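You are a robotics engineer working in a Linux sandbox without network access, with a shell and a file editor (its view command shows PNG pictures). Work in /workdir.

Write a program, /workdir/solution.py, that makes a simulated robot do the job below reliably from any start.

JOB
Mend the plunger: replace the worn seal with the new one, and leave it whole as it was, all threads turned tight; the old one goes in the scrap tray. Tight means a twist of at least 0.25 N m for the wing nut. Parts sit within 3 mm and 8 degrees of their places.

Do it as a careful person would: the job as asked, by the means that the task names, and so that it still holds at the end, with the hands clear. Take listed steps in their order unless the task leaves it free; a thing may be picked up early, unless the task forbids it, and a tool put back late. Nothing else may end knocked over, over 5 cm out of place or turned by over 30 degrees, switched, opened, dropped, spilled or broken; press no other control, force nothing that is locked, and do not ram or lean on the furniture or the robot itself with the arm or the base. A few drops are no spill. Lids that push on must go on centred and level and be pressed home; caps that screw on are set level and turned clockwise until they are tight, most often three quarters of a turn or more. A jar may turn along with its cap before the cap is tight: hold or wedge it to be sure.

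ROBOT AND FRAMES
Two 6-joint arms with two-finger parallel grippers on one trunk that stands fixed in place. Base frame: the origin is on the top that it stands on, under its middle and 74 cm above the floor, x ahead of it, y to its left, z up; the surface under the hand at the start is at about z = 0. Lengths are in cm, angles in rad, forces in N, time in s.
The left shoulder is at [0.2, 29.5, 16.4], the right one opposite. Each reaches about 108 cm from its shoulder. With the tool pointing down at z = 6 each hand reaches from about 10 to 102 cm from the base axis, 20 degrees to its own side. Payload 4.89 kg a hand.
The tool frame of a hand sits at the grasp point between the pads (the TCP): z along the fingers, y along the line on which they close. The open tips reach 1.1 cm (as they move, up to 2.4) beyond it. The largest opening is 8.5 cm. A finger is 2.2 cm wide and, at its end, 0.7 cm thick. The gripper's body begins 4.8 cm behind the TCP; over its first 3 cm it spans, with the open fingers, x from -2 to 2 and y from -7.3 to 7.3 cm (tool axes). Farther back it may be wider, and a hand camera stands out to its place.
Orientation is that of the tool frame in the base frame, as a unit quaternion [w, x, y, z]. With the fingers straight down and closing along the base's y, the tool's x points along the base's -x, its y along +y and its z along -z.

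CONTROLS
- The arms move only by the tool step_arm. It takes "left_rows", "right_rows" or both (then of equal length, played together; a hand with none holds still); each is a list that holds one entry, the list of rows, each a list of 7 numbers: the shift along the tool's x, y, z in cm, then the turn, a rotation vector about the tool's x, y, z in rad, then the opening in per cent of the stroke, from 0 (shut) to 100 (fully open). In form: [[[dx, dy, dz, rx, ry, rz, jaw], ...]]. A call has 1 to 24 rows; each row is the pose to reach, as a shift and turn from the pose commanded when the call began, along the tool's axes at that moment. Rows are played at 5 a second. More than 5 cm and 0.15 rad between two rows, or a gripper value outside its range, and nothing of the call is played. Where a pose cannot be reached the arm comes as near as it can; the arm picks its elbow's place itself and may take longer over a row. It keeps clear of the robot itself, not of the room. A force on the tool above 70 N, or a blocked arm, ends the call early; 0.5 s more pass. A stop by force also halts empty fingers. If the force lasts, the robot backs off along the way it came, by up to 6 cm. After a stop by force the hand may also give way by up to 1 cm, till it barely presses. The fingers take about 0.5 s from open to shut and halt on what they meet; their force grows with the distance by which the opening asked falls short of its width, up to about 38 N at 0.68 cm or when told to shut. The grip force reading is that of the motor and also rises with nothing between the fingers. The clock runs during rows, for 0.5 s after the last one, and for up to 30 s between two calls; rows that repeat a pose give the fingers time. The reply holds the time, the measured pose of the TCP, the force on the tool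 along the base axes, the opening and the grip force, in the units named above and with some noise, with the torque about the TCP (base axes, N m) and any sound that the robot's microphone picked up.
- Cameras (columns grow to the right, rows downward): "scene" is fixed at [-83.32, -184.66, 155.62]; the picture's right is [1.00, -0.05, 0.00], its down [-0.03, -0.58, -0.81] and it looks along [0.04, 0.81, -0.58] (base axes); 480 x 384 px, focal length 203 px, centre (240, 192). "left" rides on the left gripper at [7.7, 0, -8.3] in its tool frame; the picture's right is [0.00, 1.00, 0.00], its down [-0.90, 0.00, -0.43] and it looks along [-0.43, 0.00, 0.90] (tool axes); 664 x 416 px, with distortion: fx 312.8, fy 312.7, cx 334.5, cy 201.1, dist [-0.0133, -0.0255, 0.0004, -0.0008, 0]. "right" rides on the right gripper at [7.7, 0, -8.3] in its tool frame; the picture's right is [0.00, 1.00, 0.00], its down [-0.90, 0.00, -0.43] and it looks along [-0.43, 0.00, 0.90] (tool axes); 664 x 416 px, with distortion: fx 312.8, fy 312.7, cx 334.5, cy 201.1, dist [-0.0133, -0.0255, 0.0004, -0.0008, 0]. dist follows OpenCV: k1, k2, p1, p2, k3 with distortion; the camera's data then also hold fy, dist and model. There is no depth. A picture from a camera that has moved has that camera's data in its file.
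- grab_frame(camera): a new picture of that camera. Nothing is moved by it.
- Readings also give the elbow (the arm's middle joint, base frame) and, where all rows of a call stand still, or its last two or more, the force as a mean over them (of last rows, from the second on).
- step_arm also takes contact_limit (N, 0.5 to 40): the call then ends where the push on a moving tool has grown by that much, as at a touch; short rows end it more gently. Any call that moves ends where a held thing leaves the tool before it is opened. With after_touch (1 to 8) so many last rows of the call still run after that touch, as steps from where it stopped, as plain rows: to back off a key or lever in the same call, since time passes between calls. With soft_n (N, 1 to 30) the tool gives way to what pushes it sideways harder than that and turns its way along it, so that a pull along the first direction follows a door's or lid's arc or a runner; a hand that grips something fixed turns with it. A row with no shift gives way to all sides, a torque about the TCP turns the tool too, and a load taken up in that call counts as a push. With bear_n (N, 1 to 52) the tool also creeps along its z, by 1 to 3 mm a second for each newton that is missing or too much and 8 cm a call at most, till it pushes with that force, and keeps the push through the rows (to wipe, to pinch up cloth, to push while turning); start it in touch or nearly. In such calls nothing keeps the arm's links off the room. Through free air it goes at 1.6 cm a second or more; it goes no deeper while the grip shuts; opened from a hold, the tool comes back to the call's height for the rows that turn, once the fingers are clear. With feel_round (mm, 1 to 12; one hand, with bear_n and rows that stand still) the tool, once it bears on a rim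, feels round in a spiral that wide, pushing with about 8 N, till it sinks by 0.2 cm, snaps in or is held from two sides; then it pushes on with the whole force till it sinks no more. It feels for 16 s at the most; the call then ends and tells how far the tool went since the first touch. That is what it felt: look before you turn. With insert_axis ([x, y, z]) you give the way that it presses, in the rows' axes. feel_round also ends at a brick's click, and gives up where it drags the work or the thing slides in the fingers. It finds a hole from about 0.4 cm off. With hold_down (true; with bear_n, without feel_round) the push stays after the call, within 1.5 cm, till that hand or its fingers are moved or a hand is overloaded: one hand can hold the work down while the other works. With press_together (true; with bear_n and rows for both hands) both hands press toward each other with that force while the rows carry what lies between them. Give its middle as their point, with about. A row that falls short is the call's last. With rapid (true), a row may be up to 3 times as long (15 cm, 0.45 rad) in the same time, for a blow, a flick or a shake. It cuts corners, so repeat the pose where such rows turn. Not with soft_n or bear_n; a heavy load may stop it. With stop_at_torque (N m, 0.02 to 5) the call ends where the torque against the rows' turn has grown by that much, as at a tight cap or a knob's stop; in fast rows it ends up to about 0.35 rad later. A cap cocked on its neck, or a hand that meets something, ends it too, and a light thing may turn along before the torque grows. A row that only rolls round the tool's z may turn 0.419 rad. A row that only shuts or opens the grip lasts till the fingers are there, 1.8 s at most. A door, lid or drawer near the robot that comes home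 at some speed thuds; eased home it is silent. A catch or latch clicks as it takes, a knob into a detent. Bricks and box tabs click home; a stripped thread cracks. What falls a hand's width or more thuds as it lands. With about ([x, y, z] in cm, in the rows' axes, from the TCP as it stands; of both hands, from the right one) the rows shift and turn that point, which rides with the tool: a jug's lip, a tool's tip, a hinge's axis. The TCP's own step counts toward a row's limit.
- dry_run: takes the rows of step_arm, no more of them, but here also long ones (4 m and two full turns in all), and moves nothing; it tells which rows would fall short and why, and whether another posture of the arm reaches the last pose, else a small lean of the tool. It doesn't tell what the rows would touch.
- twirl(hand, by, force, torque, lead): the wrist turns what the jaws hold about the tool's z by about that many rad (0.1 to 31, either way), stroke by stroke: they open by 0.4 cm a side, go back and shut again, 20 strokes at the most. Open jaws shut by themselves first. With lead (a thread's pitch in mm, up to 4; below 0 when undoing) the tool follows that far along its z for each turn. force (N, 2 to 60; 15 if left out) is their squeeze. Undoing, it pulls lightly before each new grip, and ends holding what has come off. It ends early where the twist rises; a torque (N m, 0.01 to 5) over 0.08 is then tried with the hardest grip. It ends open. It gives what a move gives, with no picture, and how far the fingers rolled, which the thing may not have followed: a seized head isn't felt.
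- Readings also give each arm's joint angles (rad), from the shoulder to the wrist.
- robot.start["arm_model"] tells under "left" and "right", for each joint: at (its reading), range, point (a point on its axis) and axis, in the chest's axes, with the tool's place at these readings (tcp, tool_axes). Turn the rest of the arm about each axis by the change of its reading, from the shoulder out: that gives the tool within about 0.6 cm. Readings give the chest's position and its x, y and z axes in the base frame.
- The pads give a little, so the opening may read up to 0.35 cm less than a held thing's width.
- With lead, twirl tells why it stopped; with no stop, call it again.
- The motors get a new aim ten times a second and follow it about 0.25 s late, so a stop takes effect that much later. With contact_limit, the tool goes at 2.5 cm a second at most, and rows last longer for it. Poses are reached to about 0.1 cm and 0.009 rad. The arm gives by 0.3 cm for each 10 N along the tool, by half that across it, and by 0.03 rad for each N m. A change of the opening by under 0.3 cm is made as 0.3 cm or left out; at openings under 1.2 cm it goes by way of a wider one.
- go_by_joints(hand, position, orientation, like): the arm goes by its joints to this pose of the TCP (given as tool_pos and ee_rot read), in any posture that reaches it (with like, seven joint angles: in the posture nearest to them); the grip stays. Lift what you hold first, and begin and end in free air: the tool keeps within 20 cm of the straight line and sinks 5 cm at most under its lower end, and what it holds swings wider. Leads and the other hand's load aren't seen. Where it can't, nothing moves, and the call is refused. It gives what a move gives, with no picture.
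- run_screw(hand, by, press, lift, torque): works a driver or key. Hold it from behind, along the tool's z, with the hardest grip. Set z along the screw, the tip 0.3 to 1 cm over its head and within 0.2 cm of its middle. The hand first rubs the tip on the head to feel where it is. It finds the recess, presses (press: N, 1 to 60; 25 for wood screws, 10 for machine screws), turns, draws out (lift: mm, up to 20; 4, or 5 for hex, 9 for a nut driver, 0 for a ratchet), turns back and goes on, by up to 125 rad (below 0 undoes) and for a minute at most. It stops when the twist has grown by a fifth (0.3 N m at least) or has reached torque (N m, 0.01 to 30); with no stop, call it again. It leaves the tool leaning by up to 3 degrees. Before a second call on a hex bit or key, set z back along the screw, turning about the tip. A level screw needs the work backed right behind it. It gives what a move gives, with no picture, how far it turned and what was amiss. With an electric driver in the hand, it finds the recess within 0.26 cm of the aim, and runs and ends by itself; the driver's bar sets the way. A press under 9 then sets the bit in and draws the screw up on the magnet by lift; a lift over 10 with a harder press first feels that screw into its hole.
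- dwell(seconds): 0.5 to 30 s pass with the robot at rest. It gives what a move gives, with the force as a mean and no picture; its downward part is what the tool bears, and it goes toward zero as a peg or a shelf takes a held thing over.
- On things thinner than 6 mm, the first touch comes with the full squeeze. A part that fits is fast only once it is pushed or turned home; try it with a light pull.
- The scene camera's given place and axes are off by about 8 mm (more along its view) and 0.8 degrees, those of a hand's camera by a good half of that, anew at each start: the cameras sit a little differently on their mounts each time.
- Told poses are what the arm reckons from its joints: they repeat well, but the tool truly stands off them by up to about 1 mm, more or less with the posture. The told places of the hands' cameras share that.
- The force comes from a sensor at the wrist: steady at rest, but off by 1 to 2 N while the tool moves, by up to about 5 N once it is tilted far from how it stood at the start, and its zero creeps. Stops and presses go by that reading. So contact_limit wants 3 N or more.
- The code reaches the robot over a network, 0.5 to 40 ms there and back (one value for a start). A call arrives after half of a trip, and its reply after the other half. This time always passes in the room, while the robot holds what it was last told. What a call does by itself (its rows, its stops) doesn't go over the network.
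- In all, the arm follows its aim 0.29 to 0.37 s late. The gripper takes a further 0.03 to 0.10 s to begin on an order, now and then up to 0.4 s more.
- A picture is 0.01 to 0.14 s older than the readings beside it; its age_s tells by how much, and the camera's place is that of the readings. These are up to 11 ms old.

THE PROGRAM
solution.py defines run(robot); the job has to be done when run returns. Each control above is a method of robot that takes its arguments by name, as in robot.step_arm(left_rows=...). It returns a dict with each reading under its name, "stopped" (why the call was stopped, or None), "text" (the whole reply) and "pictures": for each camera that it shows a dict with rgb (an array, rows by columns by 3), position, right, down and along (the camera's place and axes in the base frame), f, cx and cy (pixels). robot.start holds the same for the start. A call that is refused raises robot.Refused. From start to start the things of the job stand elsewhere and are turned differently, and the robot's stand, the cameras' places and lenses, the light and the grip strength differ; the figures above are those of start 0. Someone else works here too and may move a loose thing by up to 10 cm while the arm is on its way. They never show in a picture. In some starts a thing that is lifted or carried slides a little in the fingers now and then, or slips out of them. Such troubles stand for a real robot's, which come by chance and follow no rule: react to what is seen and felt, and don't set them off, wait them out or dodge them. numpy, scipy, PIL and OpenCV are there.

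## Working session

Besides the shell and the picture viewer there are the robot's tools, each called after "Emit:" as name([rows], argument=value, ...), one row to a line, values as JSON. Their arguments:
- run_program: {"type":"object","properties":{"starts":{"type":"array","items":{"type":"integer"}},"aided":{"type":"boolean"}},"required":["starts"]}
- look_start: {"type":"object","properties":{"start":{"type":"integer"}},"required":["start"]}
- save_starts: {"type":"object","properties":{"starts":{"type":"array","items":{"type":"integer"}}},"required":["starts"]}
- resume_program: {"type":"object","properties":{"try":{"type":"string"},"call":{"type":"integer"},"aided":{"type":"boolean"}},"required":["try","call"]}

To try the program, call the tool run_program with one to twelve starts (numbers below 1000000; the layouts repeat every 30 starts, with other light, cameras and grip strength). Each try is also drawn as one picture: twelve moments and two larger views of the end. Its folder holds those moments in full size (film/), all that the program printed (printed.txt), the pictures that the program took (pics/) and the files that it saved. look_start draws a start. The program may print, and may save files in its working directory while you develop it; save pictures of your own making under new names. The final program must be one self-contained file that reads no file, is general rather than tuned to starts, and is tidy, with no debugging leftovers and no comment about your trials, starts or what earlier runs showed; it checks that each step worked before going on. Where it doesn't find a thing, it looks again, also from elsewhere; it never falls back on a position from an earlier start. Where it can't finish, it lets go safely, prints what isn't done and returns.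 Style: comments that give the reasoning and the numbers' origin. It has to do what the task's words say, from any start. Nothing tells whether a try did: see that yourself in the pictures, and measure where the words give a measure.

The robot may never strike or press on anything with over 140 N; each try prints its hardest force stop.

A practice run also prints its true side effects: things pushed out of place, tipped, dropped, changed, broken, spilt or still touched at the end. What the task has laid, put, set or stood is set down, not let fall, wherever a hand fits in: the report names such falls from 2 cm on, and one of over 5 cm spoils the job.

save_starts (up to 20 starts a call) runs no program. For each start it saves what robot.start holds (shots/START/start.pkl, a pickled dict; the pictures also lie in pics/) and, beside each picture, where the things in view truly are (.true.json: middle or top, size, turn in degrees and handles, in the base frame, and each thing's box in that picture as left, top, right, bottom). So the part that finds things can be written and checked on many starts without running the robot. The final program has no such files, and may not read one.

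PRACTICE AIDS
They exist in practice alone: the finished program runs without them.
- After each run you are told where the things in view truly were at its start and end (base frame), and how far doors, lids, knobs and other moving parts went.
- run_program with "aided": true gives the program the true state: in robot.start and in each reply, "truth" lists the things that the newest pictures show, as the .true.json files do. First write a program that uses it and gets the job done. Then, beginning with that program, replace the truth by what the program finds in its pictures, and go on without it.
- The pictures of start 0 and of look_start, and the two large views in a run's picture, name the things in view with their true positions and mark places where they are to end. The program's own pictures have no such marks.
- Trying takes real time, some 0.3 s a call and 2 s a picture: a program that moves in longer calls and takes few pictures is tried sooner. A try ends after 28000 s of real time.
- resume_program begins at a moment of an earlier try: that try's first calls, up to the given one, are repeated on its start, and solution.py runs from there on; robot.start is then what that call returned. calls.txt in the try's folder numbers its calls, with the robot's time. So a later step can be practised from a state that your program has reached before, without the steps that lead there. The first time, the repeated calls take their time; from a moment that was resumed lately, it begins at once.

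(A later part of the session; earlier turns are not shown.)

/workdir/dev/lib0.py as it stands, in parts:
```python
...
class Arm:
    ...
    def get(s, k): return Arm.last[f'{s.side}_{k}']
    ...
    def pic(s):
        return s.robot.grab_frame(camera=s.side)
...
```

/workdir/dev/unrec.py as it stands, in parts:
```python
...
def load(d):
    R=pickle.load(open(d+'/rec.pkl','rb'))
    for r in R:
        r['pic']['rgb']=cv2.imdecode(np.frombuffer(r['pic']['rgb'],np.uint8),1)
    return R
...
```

View /workdir/m.png

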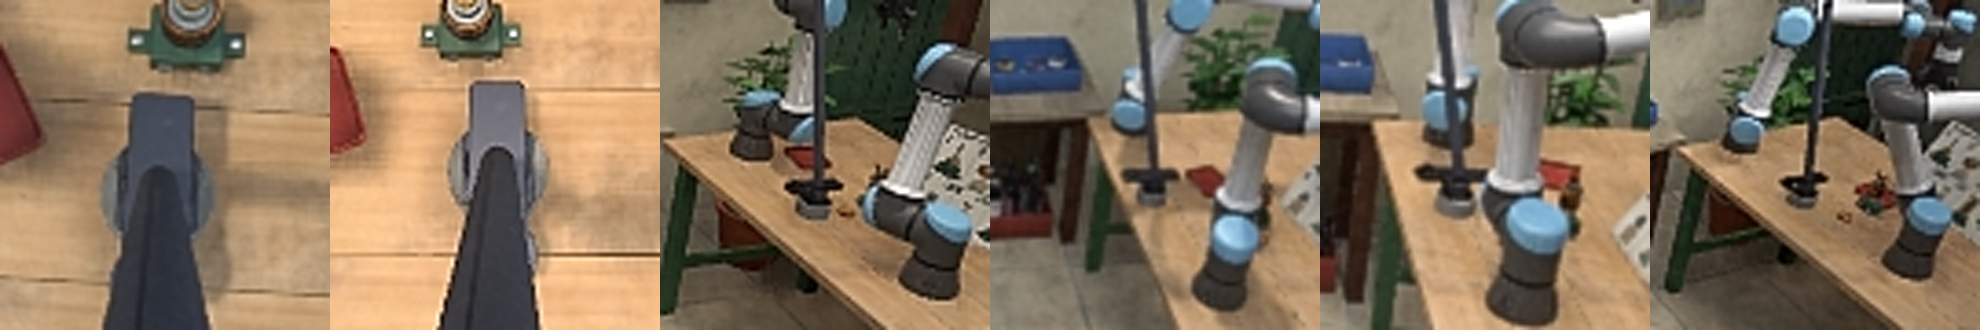

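```bash
cd /workdir; mkdir -p src; cat > dev/v0.py <<'E'
import numpy as np, cv2, itertools
from scipy.spatial.transform import Rotation
from scipy.optimize import least_squares
from scipy.ndimage import map_coordinates
np.set_printoptions(precision=3,suppress=True,linewidth=170)
def turn(v): return Rotation.from_rotvec(v).as_matrix()
class View:
    def __init__(s, pic, mount=np.zeros(6)):
        s.rgb=pic['rgb']; s.K=np.array([[pic['f'],0,pic['cx']],[0,pic.get('fy',pic['f']),pic['cy']],[0,0,1]]); s.dist=np.array(pic.get('dist',np.zeros(5)),float)
        u,_,vt=np.linalg.svd(np.column_stack([pic['right'],pic['down'],pic['along']]))
        s.R0=u@vt; s.c0=np.array(pic['position'],float); s.set(mount)
        im=np.log(cv2.GaussianBlur(s.rgb.astype(np.float32),(0,0),0.8)+20)
        ch=np.dstack([im.mean(2),1.5*(im[...,0]-im[...,2]),1.5*(im[...,0]+im[...,2]-2*im[...,1])])
        s.ch=ch
        s.gx=cv2.Scharr(ch,cv2.CV_32F,1,0)/32; s.gy=cv2.Scharr(ch,cv2.CV_32F,0,1)/32
        s.T=np.dstack([(s.gx**2).sum(2),(s.gx*s.gy).sum(2),(s.gy**2).sum(2)])
    def set(s,m): s.R=s.R0@turn(m[3:]); s.c=s.c0+s.R0@m[:3]
    def project(s,P):
        q=(P-s.c)@s.R; z=np.maximum(q[...,2],1e-3); x,y=q[...,0]/z,q[...,1]/z
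        r2=np.minimum(x*x+y*y,2.2); k1,k2,p1,p2,k3=s.dist; k=1+r2*(k1+r2*(k2+r2*k3))
        return np.stack([s.K[0,2]+s.K[0,0]*(x*k+2*p1*x*y+p2*(r2+2*x*x)), s.K[1,2]+s.K[1,1]*(y*k+p1*(r2+2*y*y)+2*p2*x*y)],-1)
def sample(im,uv):
    f=uv.reshape(-1,2).astype(np.float32); n=len(f); pad=(-n)%1024
    f=np.vstack([f,np.zeros((pad,2),np.float32)]).reshape(-1,1024,2)
    o=cv2.remap(im,f,None,cv2.INTER_LINEAR); return o.reshape(n+pad,-1)[:n].reshape(*uv.shape[:-1],-1)
E
cat > dev/t1.py <<'E'
import sys; sys.path.insert(0,'dev')
from v0 import *; from unrec import load
# unwrap the stack about the true axis after aligning the bore ring: mean over starts of the edge strength by (r,z)
a=np.linspace(0,2*np.pi,72,endpoint=False); E=np.c_[np.cos(a),np.sin(a),0*a]
def ring(v,c,r): return sample(v.ch,v.project(c[...,None,:]+r*E))[...,0]
def bore(v,c0):
    c=np.array(c0,float)
    for h,n in ((1.0,21),(.1,11),(.02,11)):
        g=np.linspace(-h,h,n); C=c+np.stack(np.meshgrid(g,g,[0]),-1).reshape(-1,3)
        m=ring(v,C,.55); d=np.minimum(ring(v,C,.38)-m,ring(v,C,.74)-m)
        sc=np.tanh(d/.3).mean(1) if h==1 else (ring(v,C,.42)+ring(v,C,.68)-2*m).mean(1)
        c=C[sc.argmax()]
        if h==1: q=sc.max(); far=np.linalg.norm(C-c,axis=1)>.4; q2=sc[far].max()
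    return c,q,q2
for s in range(30):
    R=load(f'data/c{s}'); t={t['name']:t for t in R[3]['truth']}; X=np.array([*t['follower']['centre'][:2],13.9])
    o=[bore(View(r['pic']),X) for r in R[2:7]]
    print(s,*[(c-X)[:2].round(2) for c,_,_ in o],'sym',((o[2][0]+o[3][0])/2-X)[:2].round(2),np.round([q for _,q,_ in o],2),np.round([q for _,_,q in o],2))
E
python dev/t1.py
```

```text
0 [0.02 0.18] [-0.1   0.27] [0.21 0.28] [-0.11 -0.05] [0.12 0.08] sym [0.05 0.11] [0.52 0.78 0.75 0.61 0.75] [0.04 0.01 0.11 0.07 0.16]
1 [-0.07 -0.58] [-0.03 -0.57] [-0.55  0.22] [ 0.74 -0.06] [ 0.68 -0.06] sym [0.09 0.08] [0.32 0.54 0.4  0.63 0.66] [ 0.05  0.18  0.05  0.1  -0.  ]
2 [0.45 0.22] [0.42 0.26] [ 0.19 -0.47] [-0.22  0.46] [-0.29  0.47] sym [-0.01 -0.01] [0.07 0.34 0.37 0.66 0.43] [0.   0.01 0.05 0.1  0.03]
3 [-0.48  0.18] [-0.45  0.18] [0.13 0.51] [-0.07 -0.4 ] [-0.14 -0.43] sym [0.03 0.06] [0.35 0.69 0.48 0.45 0.35] [0.03 0.09 0.07 0.02 0.04]
4 [ 0.5  -0.14] [ 0.5  -0.02] [-0.16 -0.49] [0.04 0.66] [0.16 0.66] sym [-0.06  0.08] [0.26 0.65 0.54 0.62 0.43] [-0.02 -0.02  0.08  0.12  0.04]
5 [-0.31 -0.9 ] [-0.18  0.61] [0.73 0.19] [-0.61 -0.32] [-0.59 -0.3 ] sym [ 0.06 -0.07] [0.15 0.48 0.38 0.34 0.28] [0.1  0.08 0.05 0.02 0.01]
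6 [ 0.06 -0.12] [-0.13 -0.1 ] [-0.07  0.04] [ 0.04 -0.18] [ 0.25 -0.04] sym [-0.02 -0.07] [0.29 0.62 0.68 0.53 0.33] [-0.03  0.05  0.12  0.01  0.07]
7 [-0.72 -0.08] [-0.65 -0.15] [-0.16  0.81] [ 0.28 -0.67] [ 0.26 -0.68] sym [0.06 0.07] [0.2  0.45 0.82 0.57 0.59] [0.06 0.04 0.08 0.05 0.17]
8 [ 0.56 -0.43] [0.14 0.44] [ 0.4  -0.07] [-0.34  0.2 ] [ 0.1  -1.02] sym [0.03 0.07] [0.09 0.2  0.57 0.1  0.02] [0.02 0.09 0.17 0.02 0.02]
9 [-0.18 -0.14] [-0.46 -0.15] [-0.12  0.41] [ 0.07 -0.54] [ 0.42 -0.28] sym [-0.02 -0.06] [0.2  0.52 0.63 0.49 0.3 ] [0.02 0.01 0.1  0.14 0.09]
10 [ 0.47 -0.18] [ 0.48 -0.2 ] [-0.26 -0.4 ] [0.26 0.55] [0.25 0.53] sym [0.   0.07] [0.14 0.61 0.66 0.45 0.37] [ 0.01 -0.03  0.04  0.04  0.08]
11 [ 0.42 -1.02] [-0.28 -0.1 ] [-0.24  0.3 ] [ 0.14 -0.16] [ 0.24 -0.15] sym [-0.05  0.07] [0.02 0.57 0.59 0.18 0.22] [-0.04  0.03  0.11  0.03  0.06]
12 [0.06 0.13] [0.   0.13] [ 0.25 -0.09] [-0.2  -0.13] [-0.09 -0.07] sym [ 0.02 -0.11] [0.08 0.48 0.52 0.42 0.43] [0.05 0.07 0.14 0.04 0.03]
13 [-0.3  -0.22] [0.76 0.64] [-0.36 -0.27] [-0.94 -0.13] [-0.35 -0.06] sym [-0.65 -0.2 ] [0.07 0.14 0.15 0.1  0.24] [-0.02  0.04  0.07  0.1  -0.06]
14 [ 0.1  -0.34] [-0.12 -0.31] [-0.46  0.05] [0.23 0.02] [0.47 0.21] sym [-0.11  0.03] [0.32 0.67 0.59 0.71 0.66] [ 0.02  0.07  0.16  0.13 -0.01]
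15 [0.29 0.44] [0.44 0.38] [ 0.57 -0.45] [-0.4   0.26] [-0.55  0.23] sym [ 0.08 -0.1 ] [0.08 0.5  0.33 0.34 0.37] [0.03 0.12 0.15 0.01 0.04]
16 [ 0.85 -1.02] [-0.63  0.  ] [-0.05  0.68] [-0.01 -0.56] [ 0.14 -0.52] sym [-0.03  0.06] [0.02 0.54 0.71 0.32 0.42] [-0.02  0.03  0.06  0.07  0.11]
17 [0.61 0.8 ] [-0.14 -0.15] [-0.02  0.18] [ 0.19 -0.28] [ 0.34 -0.07] sym [ 0.09 -0.05] [0.03 0.41 0.48 0.41 0.22] [0.01 0.03 0.09 0.05 0.06]
18 [-0.12 -0.41] [ 0.06 -0.33] [-0.52 -0.07] [0.35 0.27] [0.2  0.08] sym [-0.09  0.1 ] [0.08 0.21 0.33 0.16 0.33] [0.04 0.11 0.11 0.01 0.04]
19 [-0.35 -0.02] [-0.32  0.09] [0.21 0.3 ] [-0.08 -0.43] [-0.06 -0.52] sym [ 0.06 -0.06] [0.13 0.66 0.69 0.48 0.22] [0.08 0.   0.1  0.05 0.18]
20 [ 0.15 -0.13] [ 0.02 -0.03] [ 0.11 -0.06] [ 0.01 -0.11] [ 0.16 -0.06] sym [ 0.06 -0.09] [0.33 0.71 0.87 0.68 0.67] [-0.01  0.01  0.09  0.05  0.03]
21 [-0.39  0.12] [-0.46  0.1 ] [0.24 0.39] [-0.12 -0.55] [ 0.03 -0.4 ] sym [ 0.06 -0.08] [0.31 0.6  0.75 0.62 0.66] [0.05 0.05 0.12 0.08 0.06]
22 [0.03 0.08] [-0.05  0.12] [ 0.25 -0.06] [-0.21 -0.23] [-0.12 -0.23] sym [ 0.02 -0.15] [0.16 0.51 0.43 0.52 0.32] [-0.03  0.01  0.09  0.02 -0.01]
23 [ 0.42 -0.92] [-0.06  0.  ] [ 0.06 -0.04] [-0.09 -0.09] [-0.18 -0.1 ] sym [-0.02 -0.06] [0.02 0.55 0.42 0.45 0.58] [0.02 0.15 0.07 0.08 0.04]
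24 [-0.52  0.13] [ 0.5  -0.74] [0.07 0.3 ] [ 0.   -0.07] [-0.38 -0.35] sym [0.04 0.12] [0.15 0.12 0.09 0.03 0.21] [ 0.03  0.05  0.02 -0.01  0.  ]
25 [0.03 0.02] [0.13 0.09] [ 0.12 -0.01] [0.06 0.04] [-0.1  -0.04] sym [0.09 0.02] [0.36 0.51 0.54 0.28 0.53] [ 0.08  0.1   0.04  0.15 -0.01]
26 [ 0.32 -0.46] [ 0.34 -0.5 ] [-0.57 -0.47] [0.36 0.42] [0.27 0.37] sym [-0.1  -0.02] [0.21 0.46 0.36 0.34 0.4 ] [0.04 0.08 0.11 0.06 0.05]
27 [0.19 0.01] [ 0.45 -0.04] [ 0.   -0.34] [0.14 0.42] [-0.14  0.26] sym [0.07 0.04] [0.28 0.14 0.36 0.15 0.33] [ 0.08  0.    0.02  0.08 -0.  ]
28 [-0.32 -0.74] [-0.7   0.12] [0.17 0.77] [-0.07 -0.73] [-0.24 -0.85] sym [0.05 0.02] [0.07 0.58 0.6  0.24 0.34] [0.05 0.02 0.06 0.06 0.23]
29 [ 0.06 -0.3 ] [ 0.12 -0.24] [-0.32 -0.08] [0.3 0.2] [0.2  0.13] sym [-0.01  0.06] [0.12 0.45 0.48 0.47 0.4 ] [0.03 0.02 0.07 0.04 0.09]
```

```bash
cd /workdir; cat >> dev/v0.py <<'E'
SEAL=dict(rings=[(.7,2.3,0,.4),(2.3,2.6,0,1.6)],edges=[(2.6,1.6),(2.3,1.6),(2.6,0),(2.3,.4),(.7,.4),(.7,0)])
SPACER=dict(rings=[(.7,2.04,0,2.8)],edges=[(2.04,2.8),(2.04,0),(.75,2.8),(.75,0)])
FOLLOWER=dict(rings=[(.65,2.05,0,.8),(.65,1.5,.8,2.6)],edges=[(2.05,0),(2.05,.8),(1.5,.8),(1.5,2.6),(.65,2.6),(.65,0)])
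NUT=dict(rings=[(.6,1.135,0,1.2)],edges=[(1.135,0),(1.135,1.2),(.62,1.2),(.62,0)],wing=[(1.13,.35),(2.3,1.15),(2.8,1.9),(2.8,2.45),(2.45,2.8),(1.9,2.8),(1.3,2.2),(.95,1.2)])
ROD=dict(rings=[(0,.6,6.6,13.85),(0,2.35,6.1,6.6)],edges=[(.5,13.85),(.6,6.6),(2.35,6.6),(2.35,6.1)])
def stack(*L):
    return dict(rings=[(a,b,c+z,d+z) for s,z in L for a,b,c,d in s['rings']],edges=[(r,h+z) for s,z in L for r,h in s['edges']])
WHOLE=stack((ROD,0),(SEAL,6.6),(SPACER,7),(SEAL,9.8),(FOLLOWER,10.2),(NUT,12.8))
def outline(shape,eye,gap=.25):
    """visible edge points and tangents in the part's frame; eye in the part's frame"""
    P,T,I=[],[],[]
    for i,(r,z) in enumerate(shape['edges']):
        n=max(24,int(2*np.pi*r/gap)); a=np.arange(n)*2*np.pi/n
        P.append(np.c_[r*np.cos(a),r*np.sin(a),np.full(n,z)]); T.append(np.c_[-np.sin(a),np.cos(a),0*a]); I.append(np.full(n,i))
    d=np.hypot(*eye[:2]); b=np.arctan2(eye[1],eye[0])
    for _,r,z0,z1 in shape['rings']:
        if d>r:
            z=np.arange(z0+gap/2,z1,gap)
            for a in (b+np.arccos(r/d),b-np.arccos(r/d)):
                P.append(np.c_[np.full(len(z),r*np.cos(a)),np.full(len(z),r*np.sin(a)),z]); T.append(np.tile([0,0,1.],(len(z),1))); I.append(np.full(len(z),-1))
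    P,T,I=np.vstack(P),np.vstack(T),np.concatenate(I)
    u=eye-P; u/=np.linalg.norm(u,axis=1,keepdims=True)
    Q=P[:,None]+u[:,None]*np.arange(.08,9,.1)[:,None]; r=np.hypot(Q[...,0],Q[...,1]); z=Q[...,2]
    hid=np.zeros(len(P),bool)
    for r0,r1,z0,z1 in shape['rings']: hid|=((r>r0+.01)&(r<r1-.01)&(z>z0-.001)&(z<z1+.001)).any(1)
    return P[~hid],T[~hid],I[~hid]
def normals(v,P,T):
    t=v.project(P+.01*T)-v.project(P); t/=np.linalg.norm(t,axis=-1,keepdims=True)+1e-9
    return np.stack([-t[...,1],t[...,0]],-1)
def strength(v,P,n):
    G=sample(v.T,v.project(P)); gn=G[...,0]*n[...,0]**2+2*G[...,1]*n[...,0]*n[...,1]+G[...,2]*n[...,1]**2
    return np.maximum(gn,0),G[...,0]+G[...,2]
def match(v,P,n,e=.03):
    gn,g=strength(v,P,n); return ((2*gn-g)/(g+e*e)).mean(-1)
def sharp(v,P,n,e=.03):
    gn,g=strength(v,P,n); return np.log1p(np.sqrt(gn)/.1).mean(-1)
def fit(v,shape,c,reach=1.2,depth=True):
    c=np.array(c,float); P,T,I=outline(shape,v.c-c); n=normals(v,P+c,T)
    g=np.arange(-reach,reach+.01,.1); C=c+np.stack(np.meshgrid(g,g,[0]),-1).reshape(-1,3)
    sc=sharp(v,C[:,None]+P,n); c=C[sc.argmax()]; q2=sc[np.linalg.norm(C-c,axis=1)>.6].max(); q1=sc.max()
    P,T,I=outline(shape,v.c-c); n=normals(v,P+c,T)
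    ray=c+P.mean(0)-v.c; ray/=-ray[2]
    B=np.array([[1,0,0],[0,1,0],ray*5*depth]); S=np.array(list(itertools.product((0,-1,1),repeat=3)))@B
    for h in (.05,.025,.012,.006):
        for _ in range(8):
            k=sharp(v,(c+h*S)[:,None]+P,n).argmax()
            if k==0: break
            c=c+h*S[k]
    return c,match(v,P+c,n),q1-q2,(P,n,I)
E
cat > dev/t2.py <<'E'
import sys; sys.path.insert(0,'dev')
from v0 import *; from unrec import load
TT=[]; off={}
for s in range(30):
    R=load(f'data/c{s}'); t={t['name']:t for t in R[3]['truth']}; X=np.array([*t['follower']['centre'][:2],0])
    V=[View(r['pic']) for r in R[2:7]]
    o=[fit(v,WHOLE,X) for v in V]
    if s<12: print(s,*[(c[0]-X).round(2) for c in o],np.round([q[1] for q in o],2),np.round([q[2] for q in o],2))
    for v,(c,_,_,(P,n,I)) in list(zip(V,o))[1:4]:
        for i in set(I)-{-1}:
            Q=P[I==i]; r=WHOLE['edges'][i][0]; d=np.arange(-.3,.301,.03)
            QQ=Q[None]*np.stack([1+d/r,1+d/r,1+0*d],-1)[:,None]+c
            off.setdefault(i,[]).append((len(Q),np.sqrt(strength(v,QQ,n[I==i])[0]).mean(1)))
    if s in (0,13,24):
        row=[]
        for v,(c,_,_,(P,n,I)) in list(zip(V,o))[1:]:
            u0=v.project(c+[0,0,11.5]).astype(int)-70; im=cv2.resize(v.rgb[u0[1]:u0[1]+140,u0[0]:u0[0]+140],None,fx=3.4,fy=3.4,interpolation=cv2.INTER_CUBIC)
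            for p in (v.project(P+c)-u0+.5)*3.4-.5: cv2.circle(im,tuple(np.round(p).astype(int)),1,(0,255,255),-1)
            row.append(im[::-1,::-1])
        TT.append(np.hstack(row))
cv2.imwrite('m.png',np.vstack(TT)[...,::-1])
for i in sorted(off): print(WHOLE['edges'][i],int(np.mean([a for a,_ in off[i]])),(np.mean([b for _,b in off[i]],0)*100).astype(int))
E
time python dev/t2.py
```

```text
0 [ 0.29  0.17 -0.9 ] [ 0.31  0.26 -0.88] [ 0.2  -0.11 -0.78] [-0.09  0.32 -0.75] [-0.06  0.33 -0.72] [0.74 0.76 0.85 0.8  0.73] [0.25 0.2  0.24 0.16 0.14]
1 [-0.11 -0.57  0.  ] [-0.12 -0.57  0.06] [-0.54  0.34  0.16] [ 0.72 -0.18  0.16] [ 0.76 -0.16  0.22] [0.73 0.77 0.85 0.83 0.74] [0.27 0.33 0.34 0.35 0.25]
2 [ 0.47  0.22 -0.18] [ 0.38  0.26 -0.06] [ 0.19 -0.4   0.03] [-0.22  0.39  0.03] [-0.26  0.43  0.03] [0.74 0.75 0.83 0.82 0.77] [0.27 0.3  0.38 0.35 0.24]
3 [-0.49  0.18 -0.06] [-0.49  0.18 -0.03] [0.13 0.57 0.03] [-0.07 -0.43 -0.03] [-0.11 -0.46  0.  ] [0.75 0.74 0.86 0.84 0.77] [0.29 0.34 0.38 0.37 0.27]
4 [ 0.63 -0.16 -0.5 ] [ 0.67 -0.05 -0.4 ] [-0.2  -0.65 -0.34] [ 0.06  0.81 -0.32] [ 0.1   0.76 -0.34] [0.73 0.77 0.86 0.84 0.69] [0.26 0.29 0.36 0.28 0.15]
5 [ 0.07  0.65 -0.44] [-0.05  0.62 -0.38] [ 0.75  0.08 -0.28] [-0.63 -0.22 -0.32] [-0.69 -0.2  -0.34] [0.7  0.73 0.83 0.82 0.76] [0.21 0.27 0.31 0.3  0.24]
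6 [ 0.39 -0.17 -1.16] [ 0.35 -0.12 -1.  ] [-0.09 -0.38 -0.82] [ 0.05  0.29 -0.97] [ 0.03  0.29 -0.9 ] [0.72 0.74 0.84 0.83 0.75] [0.21 0.2  0.22 0.2  0.15]
7 [-0.78 -0.07  0.06] [-0.68 -0.13 -0.06] [-0.15  0.86  0.03] [ 0.26 -0.71 -0.03] [ 0.26 -0.7  -0.03] [0.74 0.76 0.85 0.85 0.8 ] [0.26 0.34 0.32 0.37 0.27]
8 [-0.16  0.5   0.37] [-0.27  0.44  0.53] [0.4  0.38 0.68] [-0.35 -0.22  0.56] [-0.43 -0.2   0.62] [0.73 0.77 0.86 0.83 0.76] [0.23 0.23 0.23 0.23 0.21]
9 [ 0.36 -0.15 -1.88] [ 0.32 -0.17 -1.66] [-0.14 -0.39 -1.62] [ 0.07  0.29 -1.66] [ 0.05  0.25 -1.5 ] [0.74 0.75 0.85 0.82 0.73] [0.15 0.08 0.09 0.04 0.03]
10 [ 0.53 -0.17 -0.34] [ 0.57 -0.2  -0.28] [-0.27 -0.49 -0.22] [ 0.27  0.64 -0.28] [ 0.21  0.59 -0.28] [0.73 0.75 0.85 0.83 0.79] [0.26 0.32 0.36 0.36 0.26]
11 [ 0.   -0.18 -0.69] [-0.09 -0.11 -0.5 ] [-0.25  0.09 -0.47] [ 0.14  0.04 -0.47] [ 0.13  0.03 -0.53] [0.71 0.73 0.84 0.84 0.76] [0.21 0.24 0.29 0.3  0.21]
(0.5, 13.85) 24 [ 1  1  1  1  2  3  6 12 20 28 37 43 44 41 36 30 25 19 15 11  8]
(2.6, 8.2) 28 [21 21 21 20 17 14 12 11 12 13 14 15 15 14 14 15 15 15 14 13 11]
(2.3, 8.2) 14 [ 9  8  9  9 10 11 14 16 19 22 23 23 22 19 16 12  8  6  5  6  8]
(2.6, 6.6) 27 [10 11 12 15 17 20 21 22 21 18 16 13 10  8  6  5  5  4  4  4  4]
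(2.04, 7) 6 [ 8  8  9  9 10 11 13 15 17 19 21 21 21 19 17 13 10  7  6  5  6]
(2.6, 11.4) 60 [20 19 18 16 13 12 11 11 13 15 16 15 14 11  9  8  7  7  6  6  6]
(2.3, 11.4) 47 [21 24 26 27 28 28 27 25 23 22 21 20 18 16 13 11 10 10 11 14 15]
(2.6, 9.8) 27 [11 10  9  9 10 12 14 16 18 19 20 20 20 19 17 16 14 12 10  9  8]
(2.3, 10.200000000000001) 14 [10 14 19 24 29 33 35 36 36 34 33 30 26 23 20 17 15 14 13 13 13]
(2.05, 10.2) 11 [ 5  8 12 18 23 29 33 36 37 36 34 32 29 26 23 20 18 16 14 12 11]
(2.05, 11.0) 36 [ 4  3  3  3  4  7 12 19 27 35 41 44 42 37 31 25 22 20 19 16 14]
(1.5, 11.0) 17 [ 4  4  4  4  4  5  7 10 12 14 13 12 10  8  6  5  4  4  3  3  3]
(1.5, 12.799999999999999) 26 [15 12 10  8  7  6  7  8 10 11 12 12 12 11 10  9  9  9  9  9 10]
(1.135, 12.8) 13 [ 9  9 10 11 13 16 19 22 24 24 23 19 15 11  8  6  4  5  6  7  8]
(1.135, 14.0) 28 [ 4  4  5  6  8  9 12 15 18 21 22 21 19 16 14 12 11 10 10  9  9]
(0.62, 14.0) 24 [ 2  5  9 15 23 32 40 45 45 42 37 30 23 16 11  7  5  4  4  5  6]
real	0m10.633s
user	0m10.727s
sys	0m0.256s
```

View /workdir/m.png

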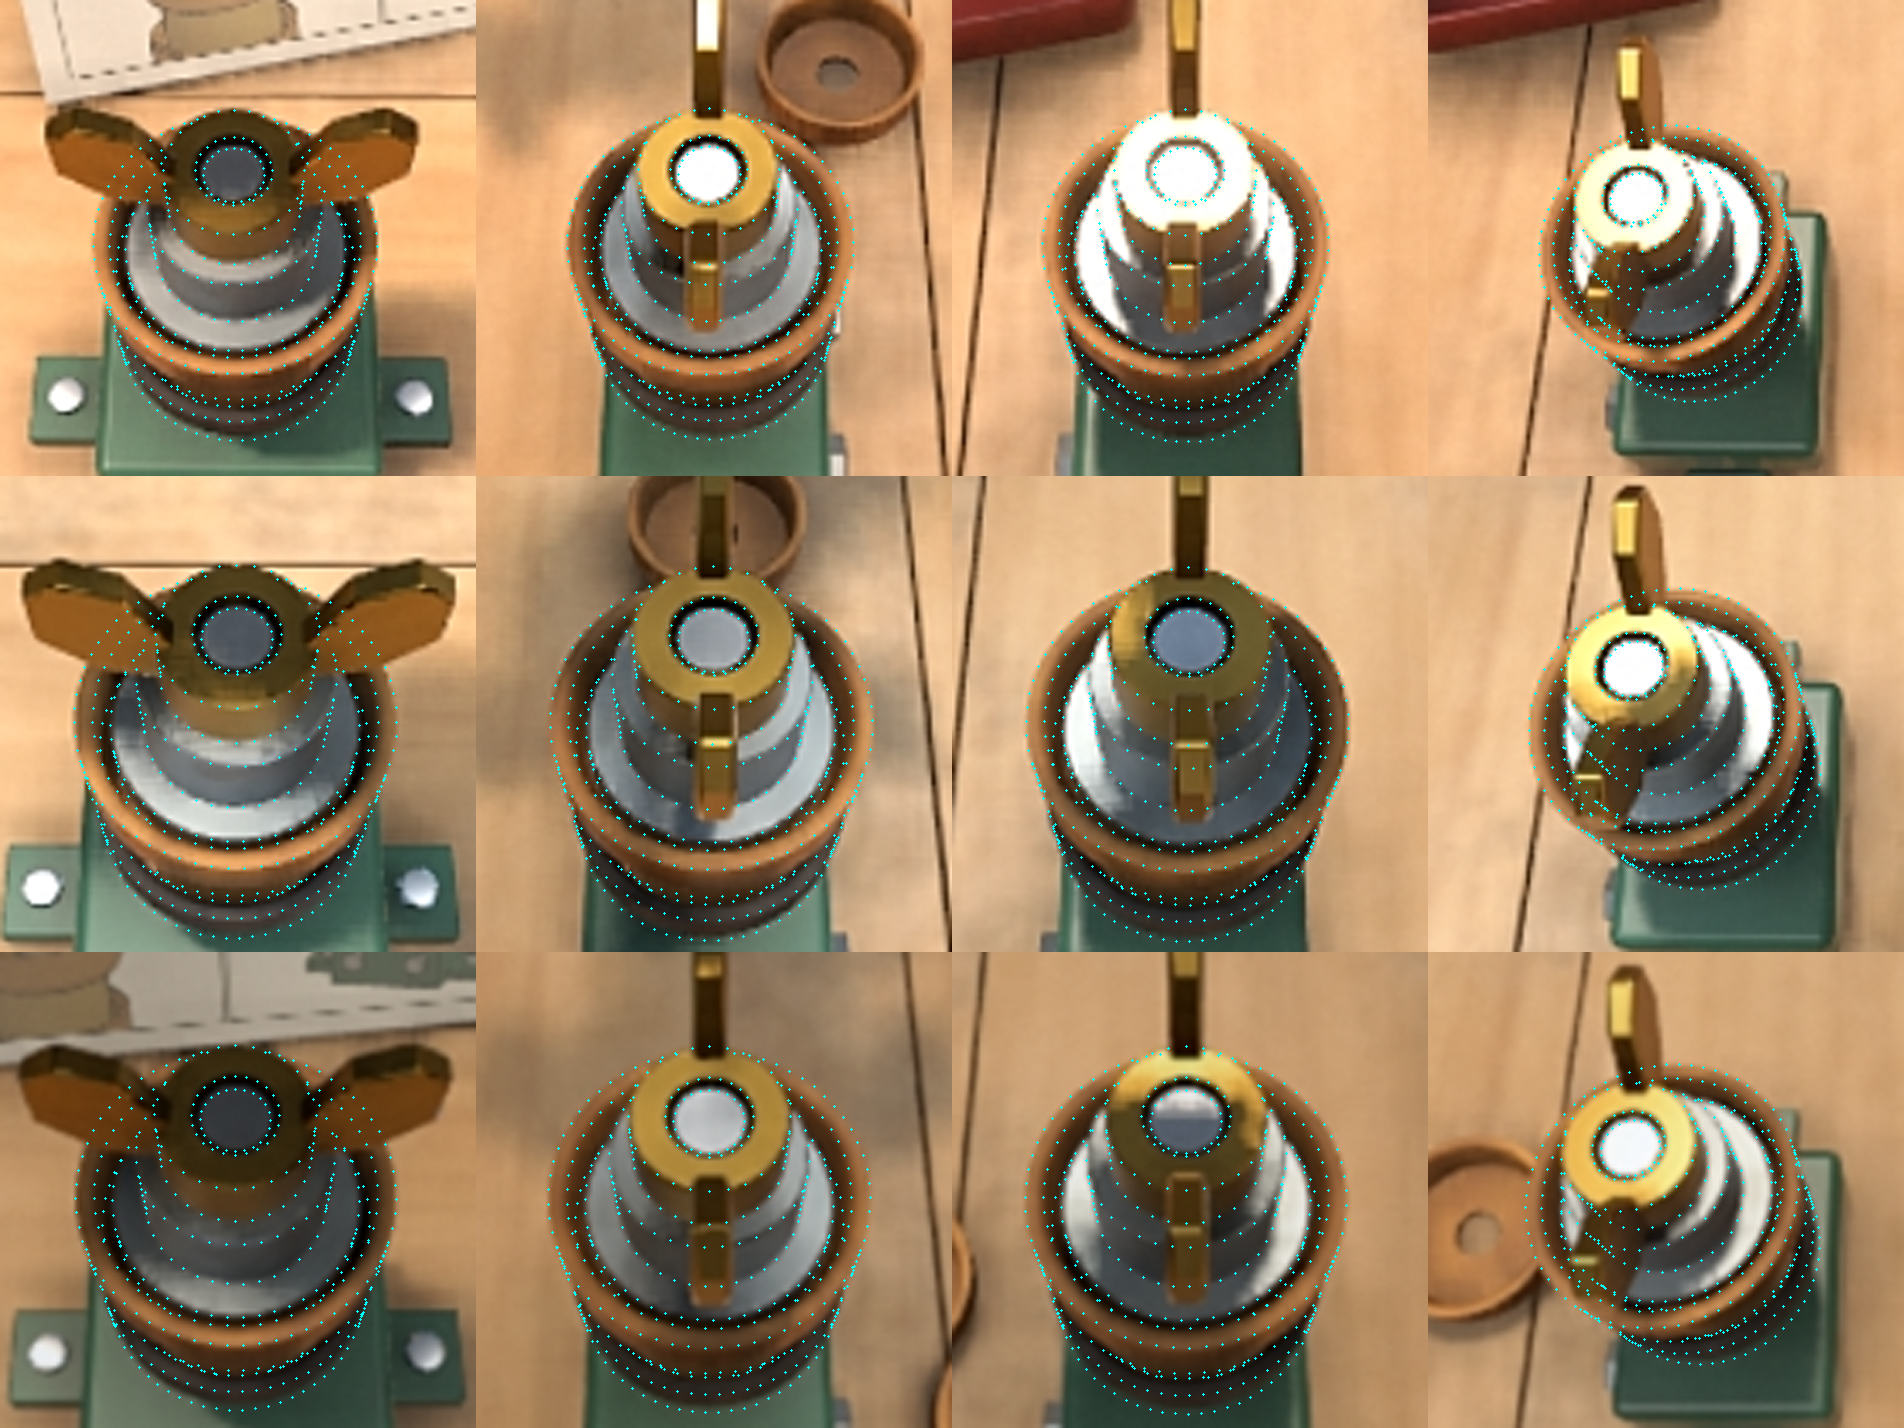

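```bash
cd /workdir; cat > dev/t3.py <<'E'
import sys; sys.path.insert(0,'dev')
from v0 import *; from unrec import load
T=[]
for s in (2,19,21,22):
    R=load(f'data/c{s}'); row=[]
    for i in (0,1):
        v=View(R[i]['pic']); d=v.ch[...,1]/1.5; e=v.ch[...,2]/1.5
        row+=[cv2.applyColorMap(np.clip((d+.1)*230,0,255).astype(np.uint8),cv2.COLORMAP_TURBO),cv2.applyColorMap(np.clip((e+.5)*255,0,255).astype(np.uint8),cv2.COLORMAP_TURBO)]
    T.append(np.hstack([cv2.resize(r[::-1,::-1],None,fx=.72,fy=.72,interpolation=cv2.INTER_AREA) for r in row]))
cv2.imwrite('m.png',np.vstack(T))
E
python dev/t3.py
```

```text
(no output)
```

View /workdir/m.png

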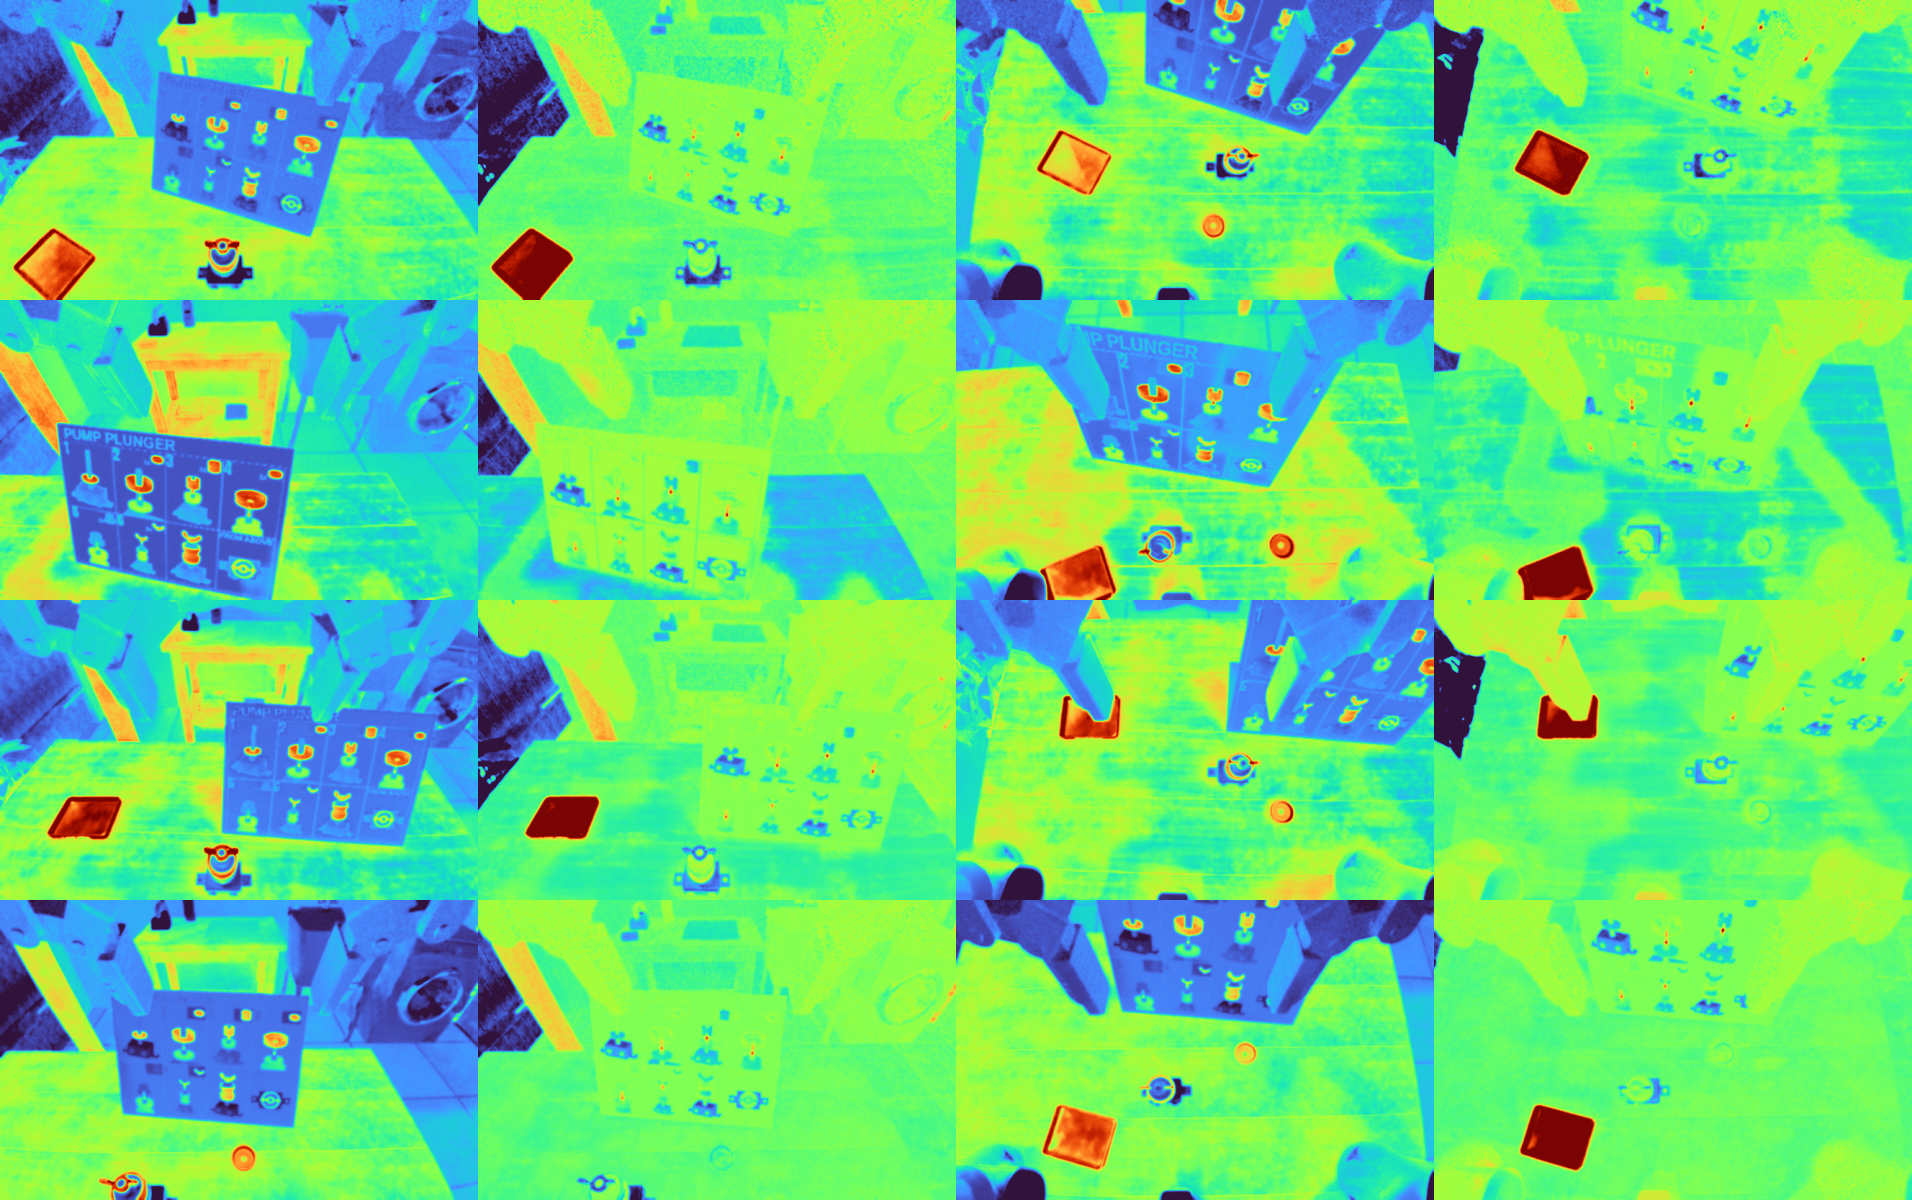

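```bash
cd /workdir; cat runs/007_start3/solution.py | sed -n '/^def run/,$p'; echo ------; cat dev/e7.py dev/e8.py | cut -c1-220; python - <<'E'
import pickle,numpy as np
s=pickle.load(open('shots/0/start.pkl','rb'))
m=s['arm_model']
for k in ('left','right'):
    print(k,[(j['at'],j['range'],j['point']) for j in m[k]['joints']] if 'joints' in m[k] else m[k])
E
```

```text
def run(robot):
    A, L_ = Arm(robot, 'right'), Arm(robot, 'left')
    L_.move([45, 35, 42], down())
    A.move([30, -20, 38], down(-0.8))
    A.exact([30, -12, 20], down(-np.pi/2), width=7.5, v=True)
    A.exact([30, -12, 15.4], down(-np.pi/2), step=1.5, v=True)
    for k in range(16):
        A.grip(1.5); A.show(f'g{k}')
        A.roll(np.pi, 0.1, hold=2, rate=0.3); A.show(' turned'); truth(['wing nut'])
        A.move(A.p + [0, 0, 0.25], hold=2); A.show(' pull')
        if k % 3 == 0: tpic(A, ['wing nut'])
        if A.force[2] > -2.5: break
        A.move(A.p - [0, 0, 0.25])
        A.grip(7.5)
        A.roll(-np.pi)
    A.move(A.p + [0, 0, 3], hold=2, step=1); A.show('up'); tpic(A)
------
def where(A, name):
    r = A.pic()
    for t in r['truth']:
        if t['name'] == name: print('   found', t['centre'], t['yaw']); return t['centre'][:2]
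def run(robot):
    A = Arm(robot, 'right'); L = Arm(robot, 'left')
    R = down(0)
    A.move([35, -45, 40], R)
    L.move([30, -12, 28], R)
    for name, dia, tipz, foot, spot, off in [('new seal', 5.2, 7.2, 6.6, (24.2, -31.6), (.3, 0)), ('brass spacer', 4.1, 8.4, 7.0, (19, -21), (.2, .2)), ('seal', 5.2, 10.3, 9.8, (19, -3), (0, -.3)), ('follower', 3.0, 11.5
        print(name)
        H = L if name == 'new seal' else A
        h = tipz + tip(dia) - foot
        H.move([*spot, 22], R, width=dia + 1.6)
        H.move([*spot, 8], R, hold=2)
        spot = where(H, name)
        H.move([*spot, 8], R, hold=2)
        spot = where(H, name)
        H.move([*spot, h], R, hold=3); H.show(' at')
        H.grip(0); H.show(' g')
        H.move([*spot, 21], R)
        H.move([30, -12, 21], R)
        if name == 'wing nut': break
        H.move([30 + off[0], -12 + off[1], 14.2 + h], R, hold=2); tpic(H, [name])
        H.rows([[0]*6+[H.jaw]]*3, bear_n=5, feel_round=5); H.show(' felt'); truth([name])
        print({k: v for k, v in Arm.last.items() if not k.startswith(('left', 'right', 'chest', 'head', 'time', 'text', 'truth', 'pictures'))})
        H.move([*H.p[:2], foot + h - 0.3], R, step=0.3, contact_limit=5, hold=1); H.show(' home'); truth([name])
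        H.grip(dia + 1.2)
        H.move([30, -12, 21], R, hold=2); tpic(H, [name])
        if H is L:
            L.move([35, 35, 35], R); A.move([25, -25, 30], R)
    A.move([30, -12, 14.3 + h], down(np.pi/2), hold=2)
    A.move([30, -12, 13.3 + h], step=0.1, contact_limit=4); A.show('seat'); truth(['wing nut'])
    for k in range(16):
        A.roll(-np.pi, -0.0875, hold=2, rate=0.2, stop_at_torque=0.15); A.show(f' turned{k}'); truth(['wing nut'])
        if Arm.last['stopped']: break
        A.grip(7.5)
        A.roll(np.pi)
        A.grip(0)
    for k in range(12):
        A.roll(-0.04, hold=3); A.show(' tighten'); truth(['wing nut'])
        if abs(A.get('wrist_torque')[2]) > 0.5: break
def run(robot):
    A = Arm(robot, 'right'); L = Arm(robot, 'left')
    for k in range(30):
        A.roll(-0.04, hold=2); A.show(' tighten'); truth(['wing nut'])
        if abs(A.get('wrist_torque')[2]) > 1.6: break
    A.grip(7.5); A.move([30, -12, 22]); tpic(A, ['wing nut'])
    A.move([30, -15, 35], down(0), width=8.5, hold=2); A.show('A')
    print(Arm.last['right_joint angles'], Arm.last['right_elbow'])
    p, R = cam_pose([28, -15, 48], 42, -np.pi/2, 1.12); L.move(p, R, hold=3); L.show('L'); L.pic()
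    A.move([30, -15, 35], down(-np.pi/2), width=6.8, hold=2); L.pic()
    A.move([30, -15, 35], down(-np.pi/2), width=3.9, hold=2); L.pic()
left {'at': [0.43424, 0.2892, 0.00017, 1.24756, 1.53624, 1.57045, 0.43441], 'range': [[-2.96706, 2.96706], [-1.65806, 1.95477], [0.0, 0.0], [0.03491, 2.86234], [-1.15192, 4.76475], [-2.96706, 2.96706], [-3.05433, 3.05433]], 'point': [[6.0, 42.0, 0.0], [0.19, 29.48, 0.0], [0.19, 29.48, 0.0], [16.7, 36.27, 40.74], [52.25, 19.79, 42.07], [46.9, 8.26, 42.07], [55.97, 4.06, 32.06]], 'axis': [[0.0, 0.0, -1.0], [0.4207, 0.9072, 0.0], [0.0, 0.0, 0.0], [0.4207, 0.9072, 0.0], [-0.4207, -0.9072, 0.0], [0.9072, -0.4207, -0.0005], [0.0006, 0.0001, 1.0]], 'slides': [False, False, False, False, False, False, False], 'tcp': [55.96, 4.06, 17.86], 'tool_axes': [[-1.0, -0.0003, 0.0006], [-0.0003, 1.0, -0.0001], [-0.0006, -0.0001, -1.0]]}
right {'at': [-0.42865, -0.01606, 0.0, 1.44723, 1.43187, 1.57062, -0.429], 'range': [[-2.96706, 2.96706], [-1.65806, 1.95477], [0.0, 0.0], [0.03491, 2.86234], [-1.15192, 4.76475], [-2.96706, 2.96706], [-3.05433, 3.05433]], 'point': [[6.0, -42.0, 0.0], [11.74, -29.45, 0.0], [11.74, -29.45, 0.0], [5.67, -41.08, 42.5], [40.98, -57.21, 47.96], [46.25, -45.66, 47.96], [55.36, -49.82, 37.97]], 'axis': [[0.0, 0.0, 1.0], [0.4156, 0.9095, 0.0], [0.0, 0.0, 0.0], [0.4156, 0.9095, 0.0], [-0.4156, -0.9095, 0.0], [-0.9095, 0.4156, -0.0009], [0.0009, -0.0001, -1.0]], 'slides': [False, False, False, False, False, False, False], 'tcp': [55.37, -49.82, 23.76], 'tool_axes': [[-1.0, -0.0003, -0.0009], [-0.0003, 1.0, -0.0001], [0.0009, -0.0001, -1.0]]}
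```

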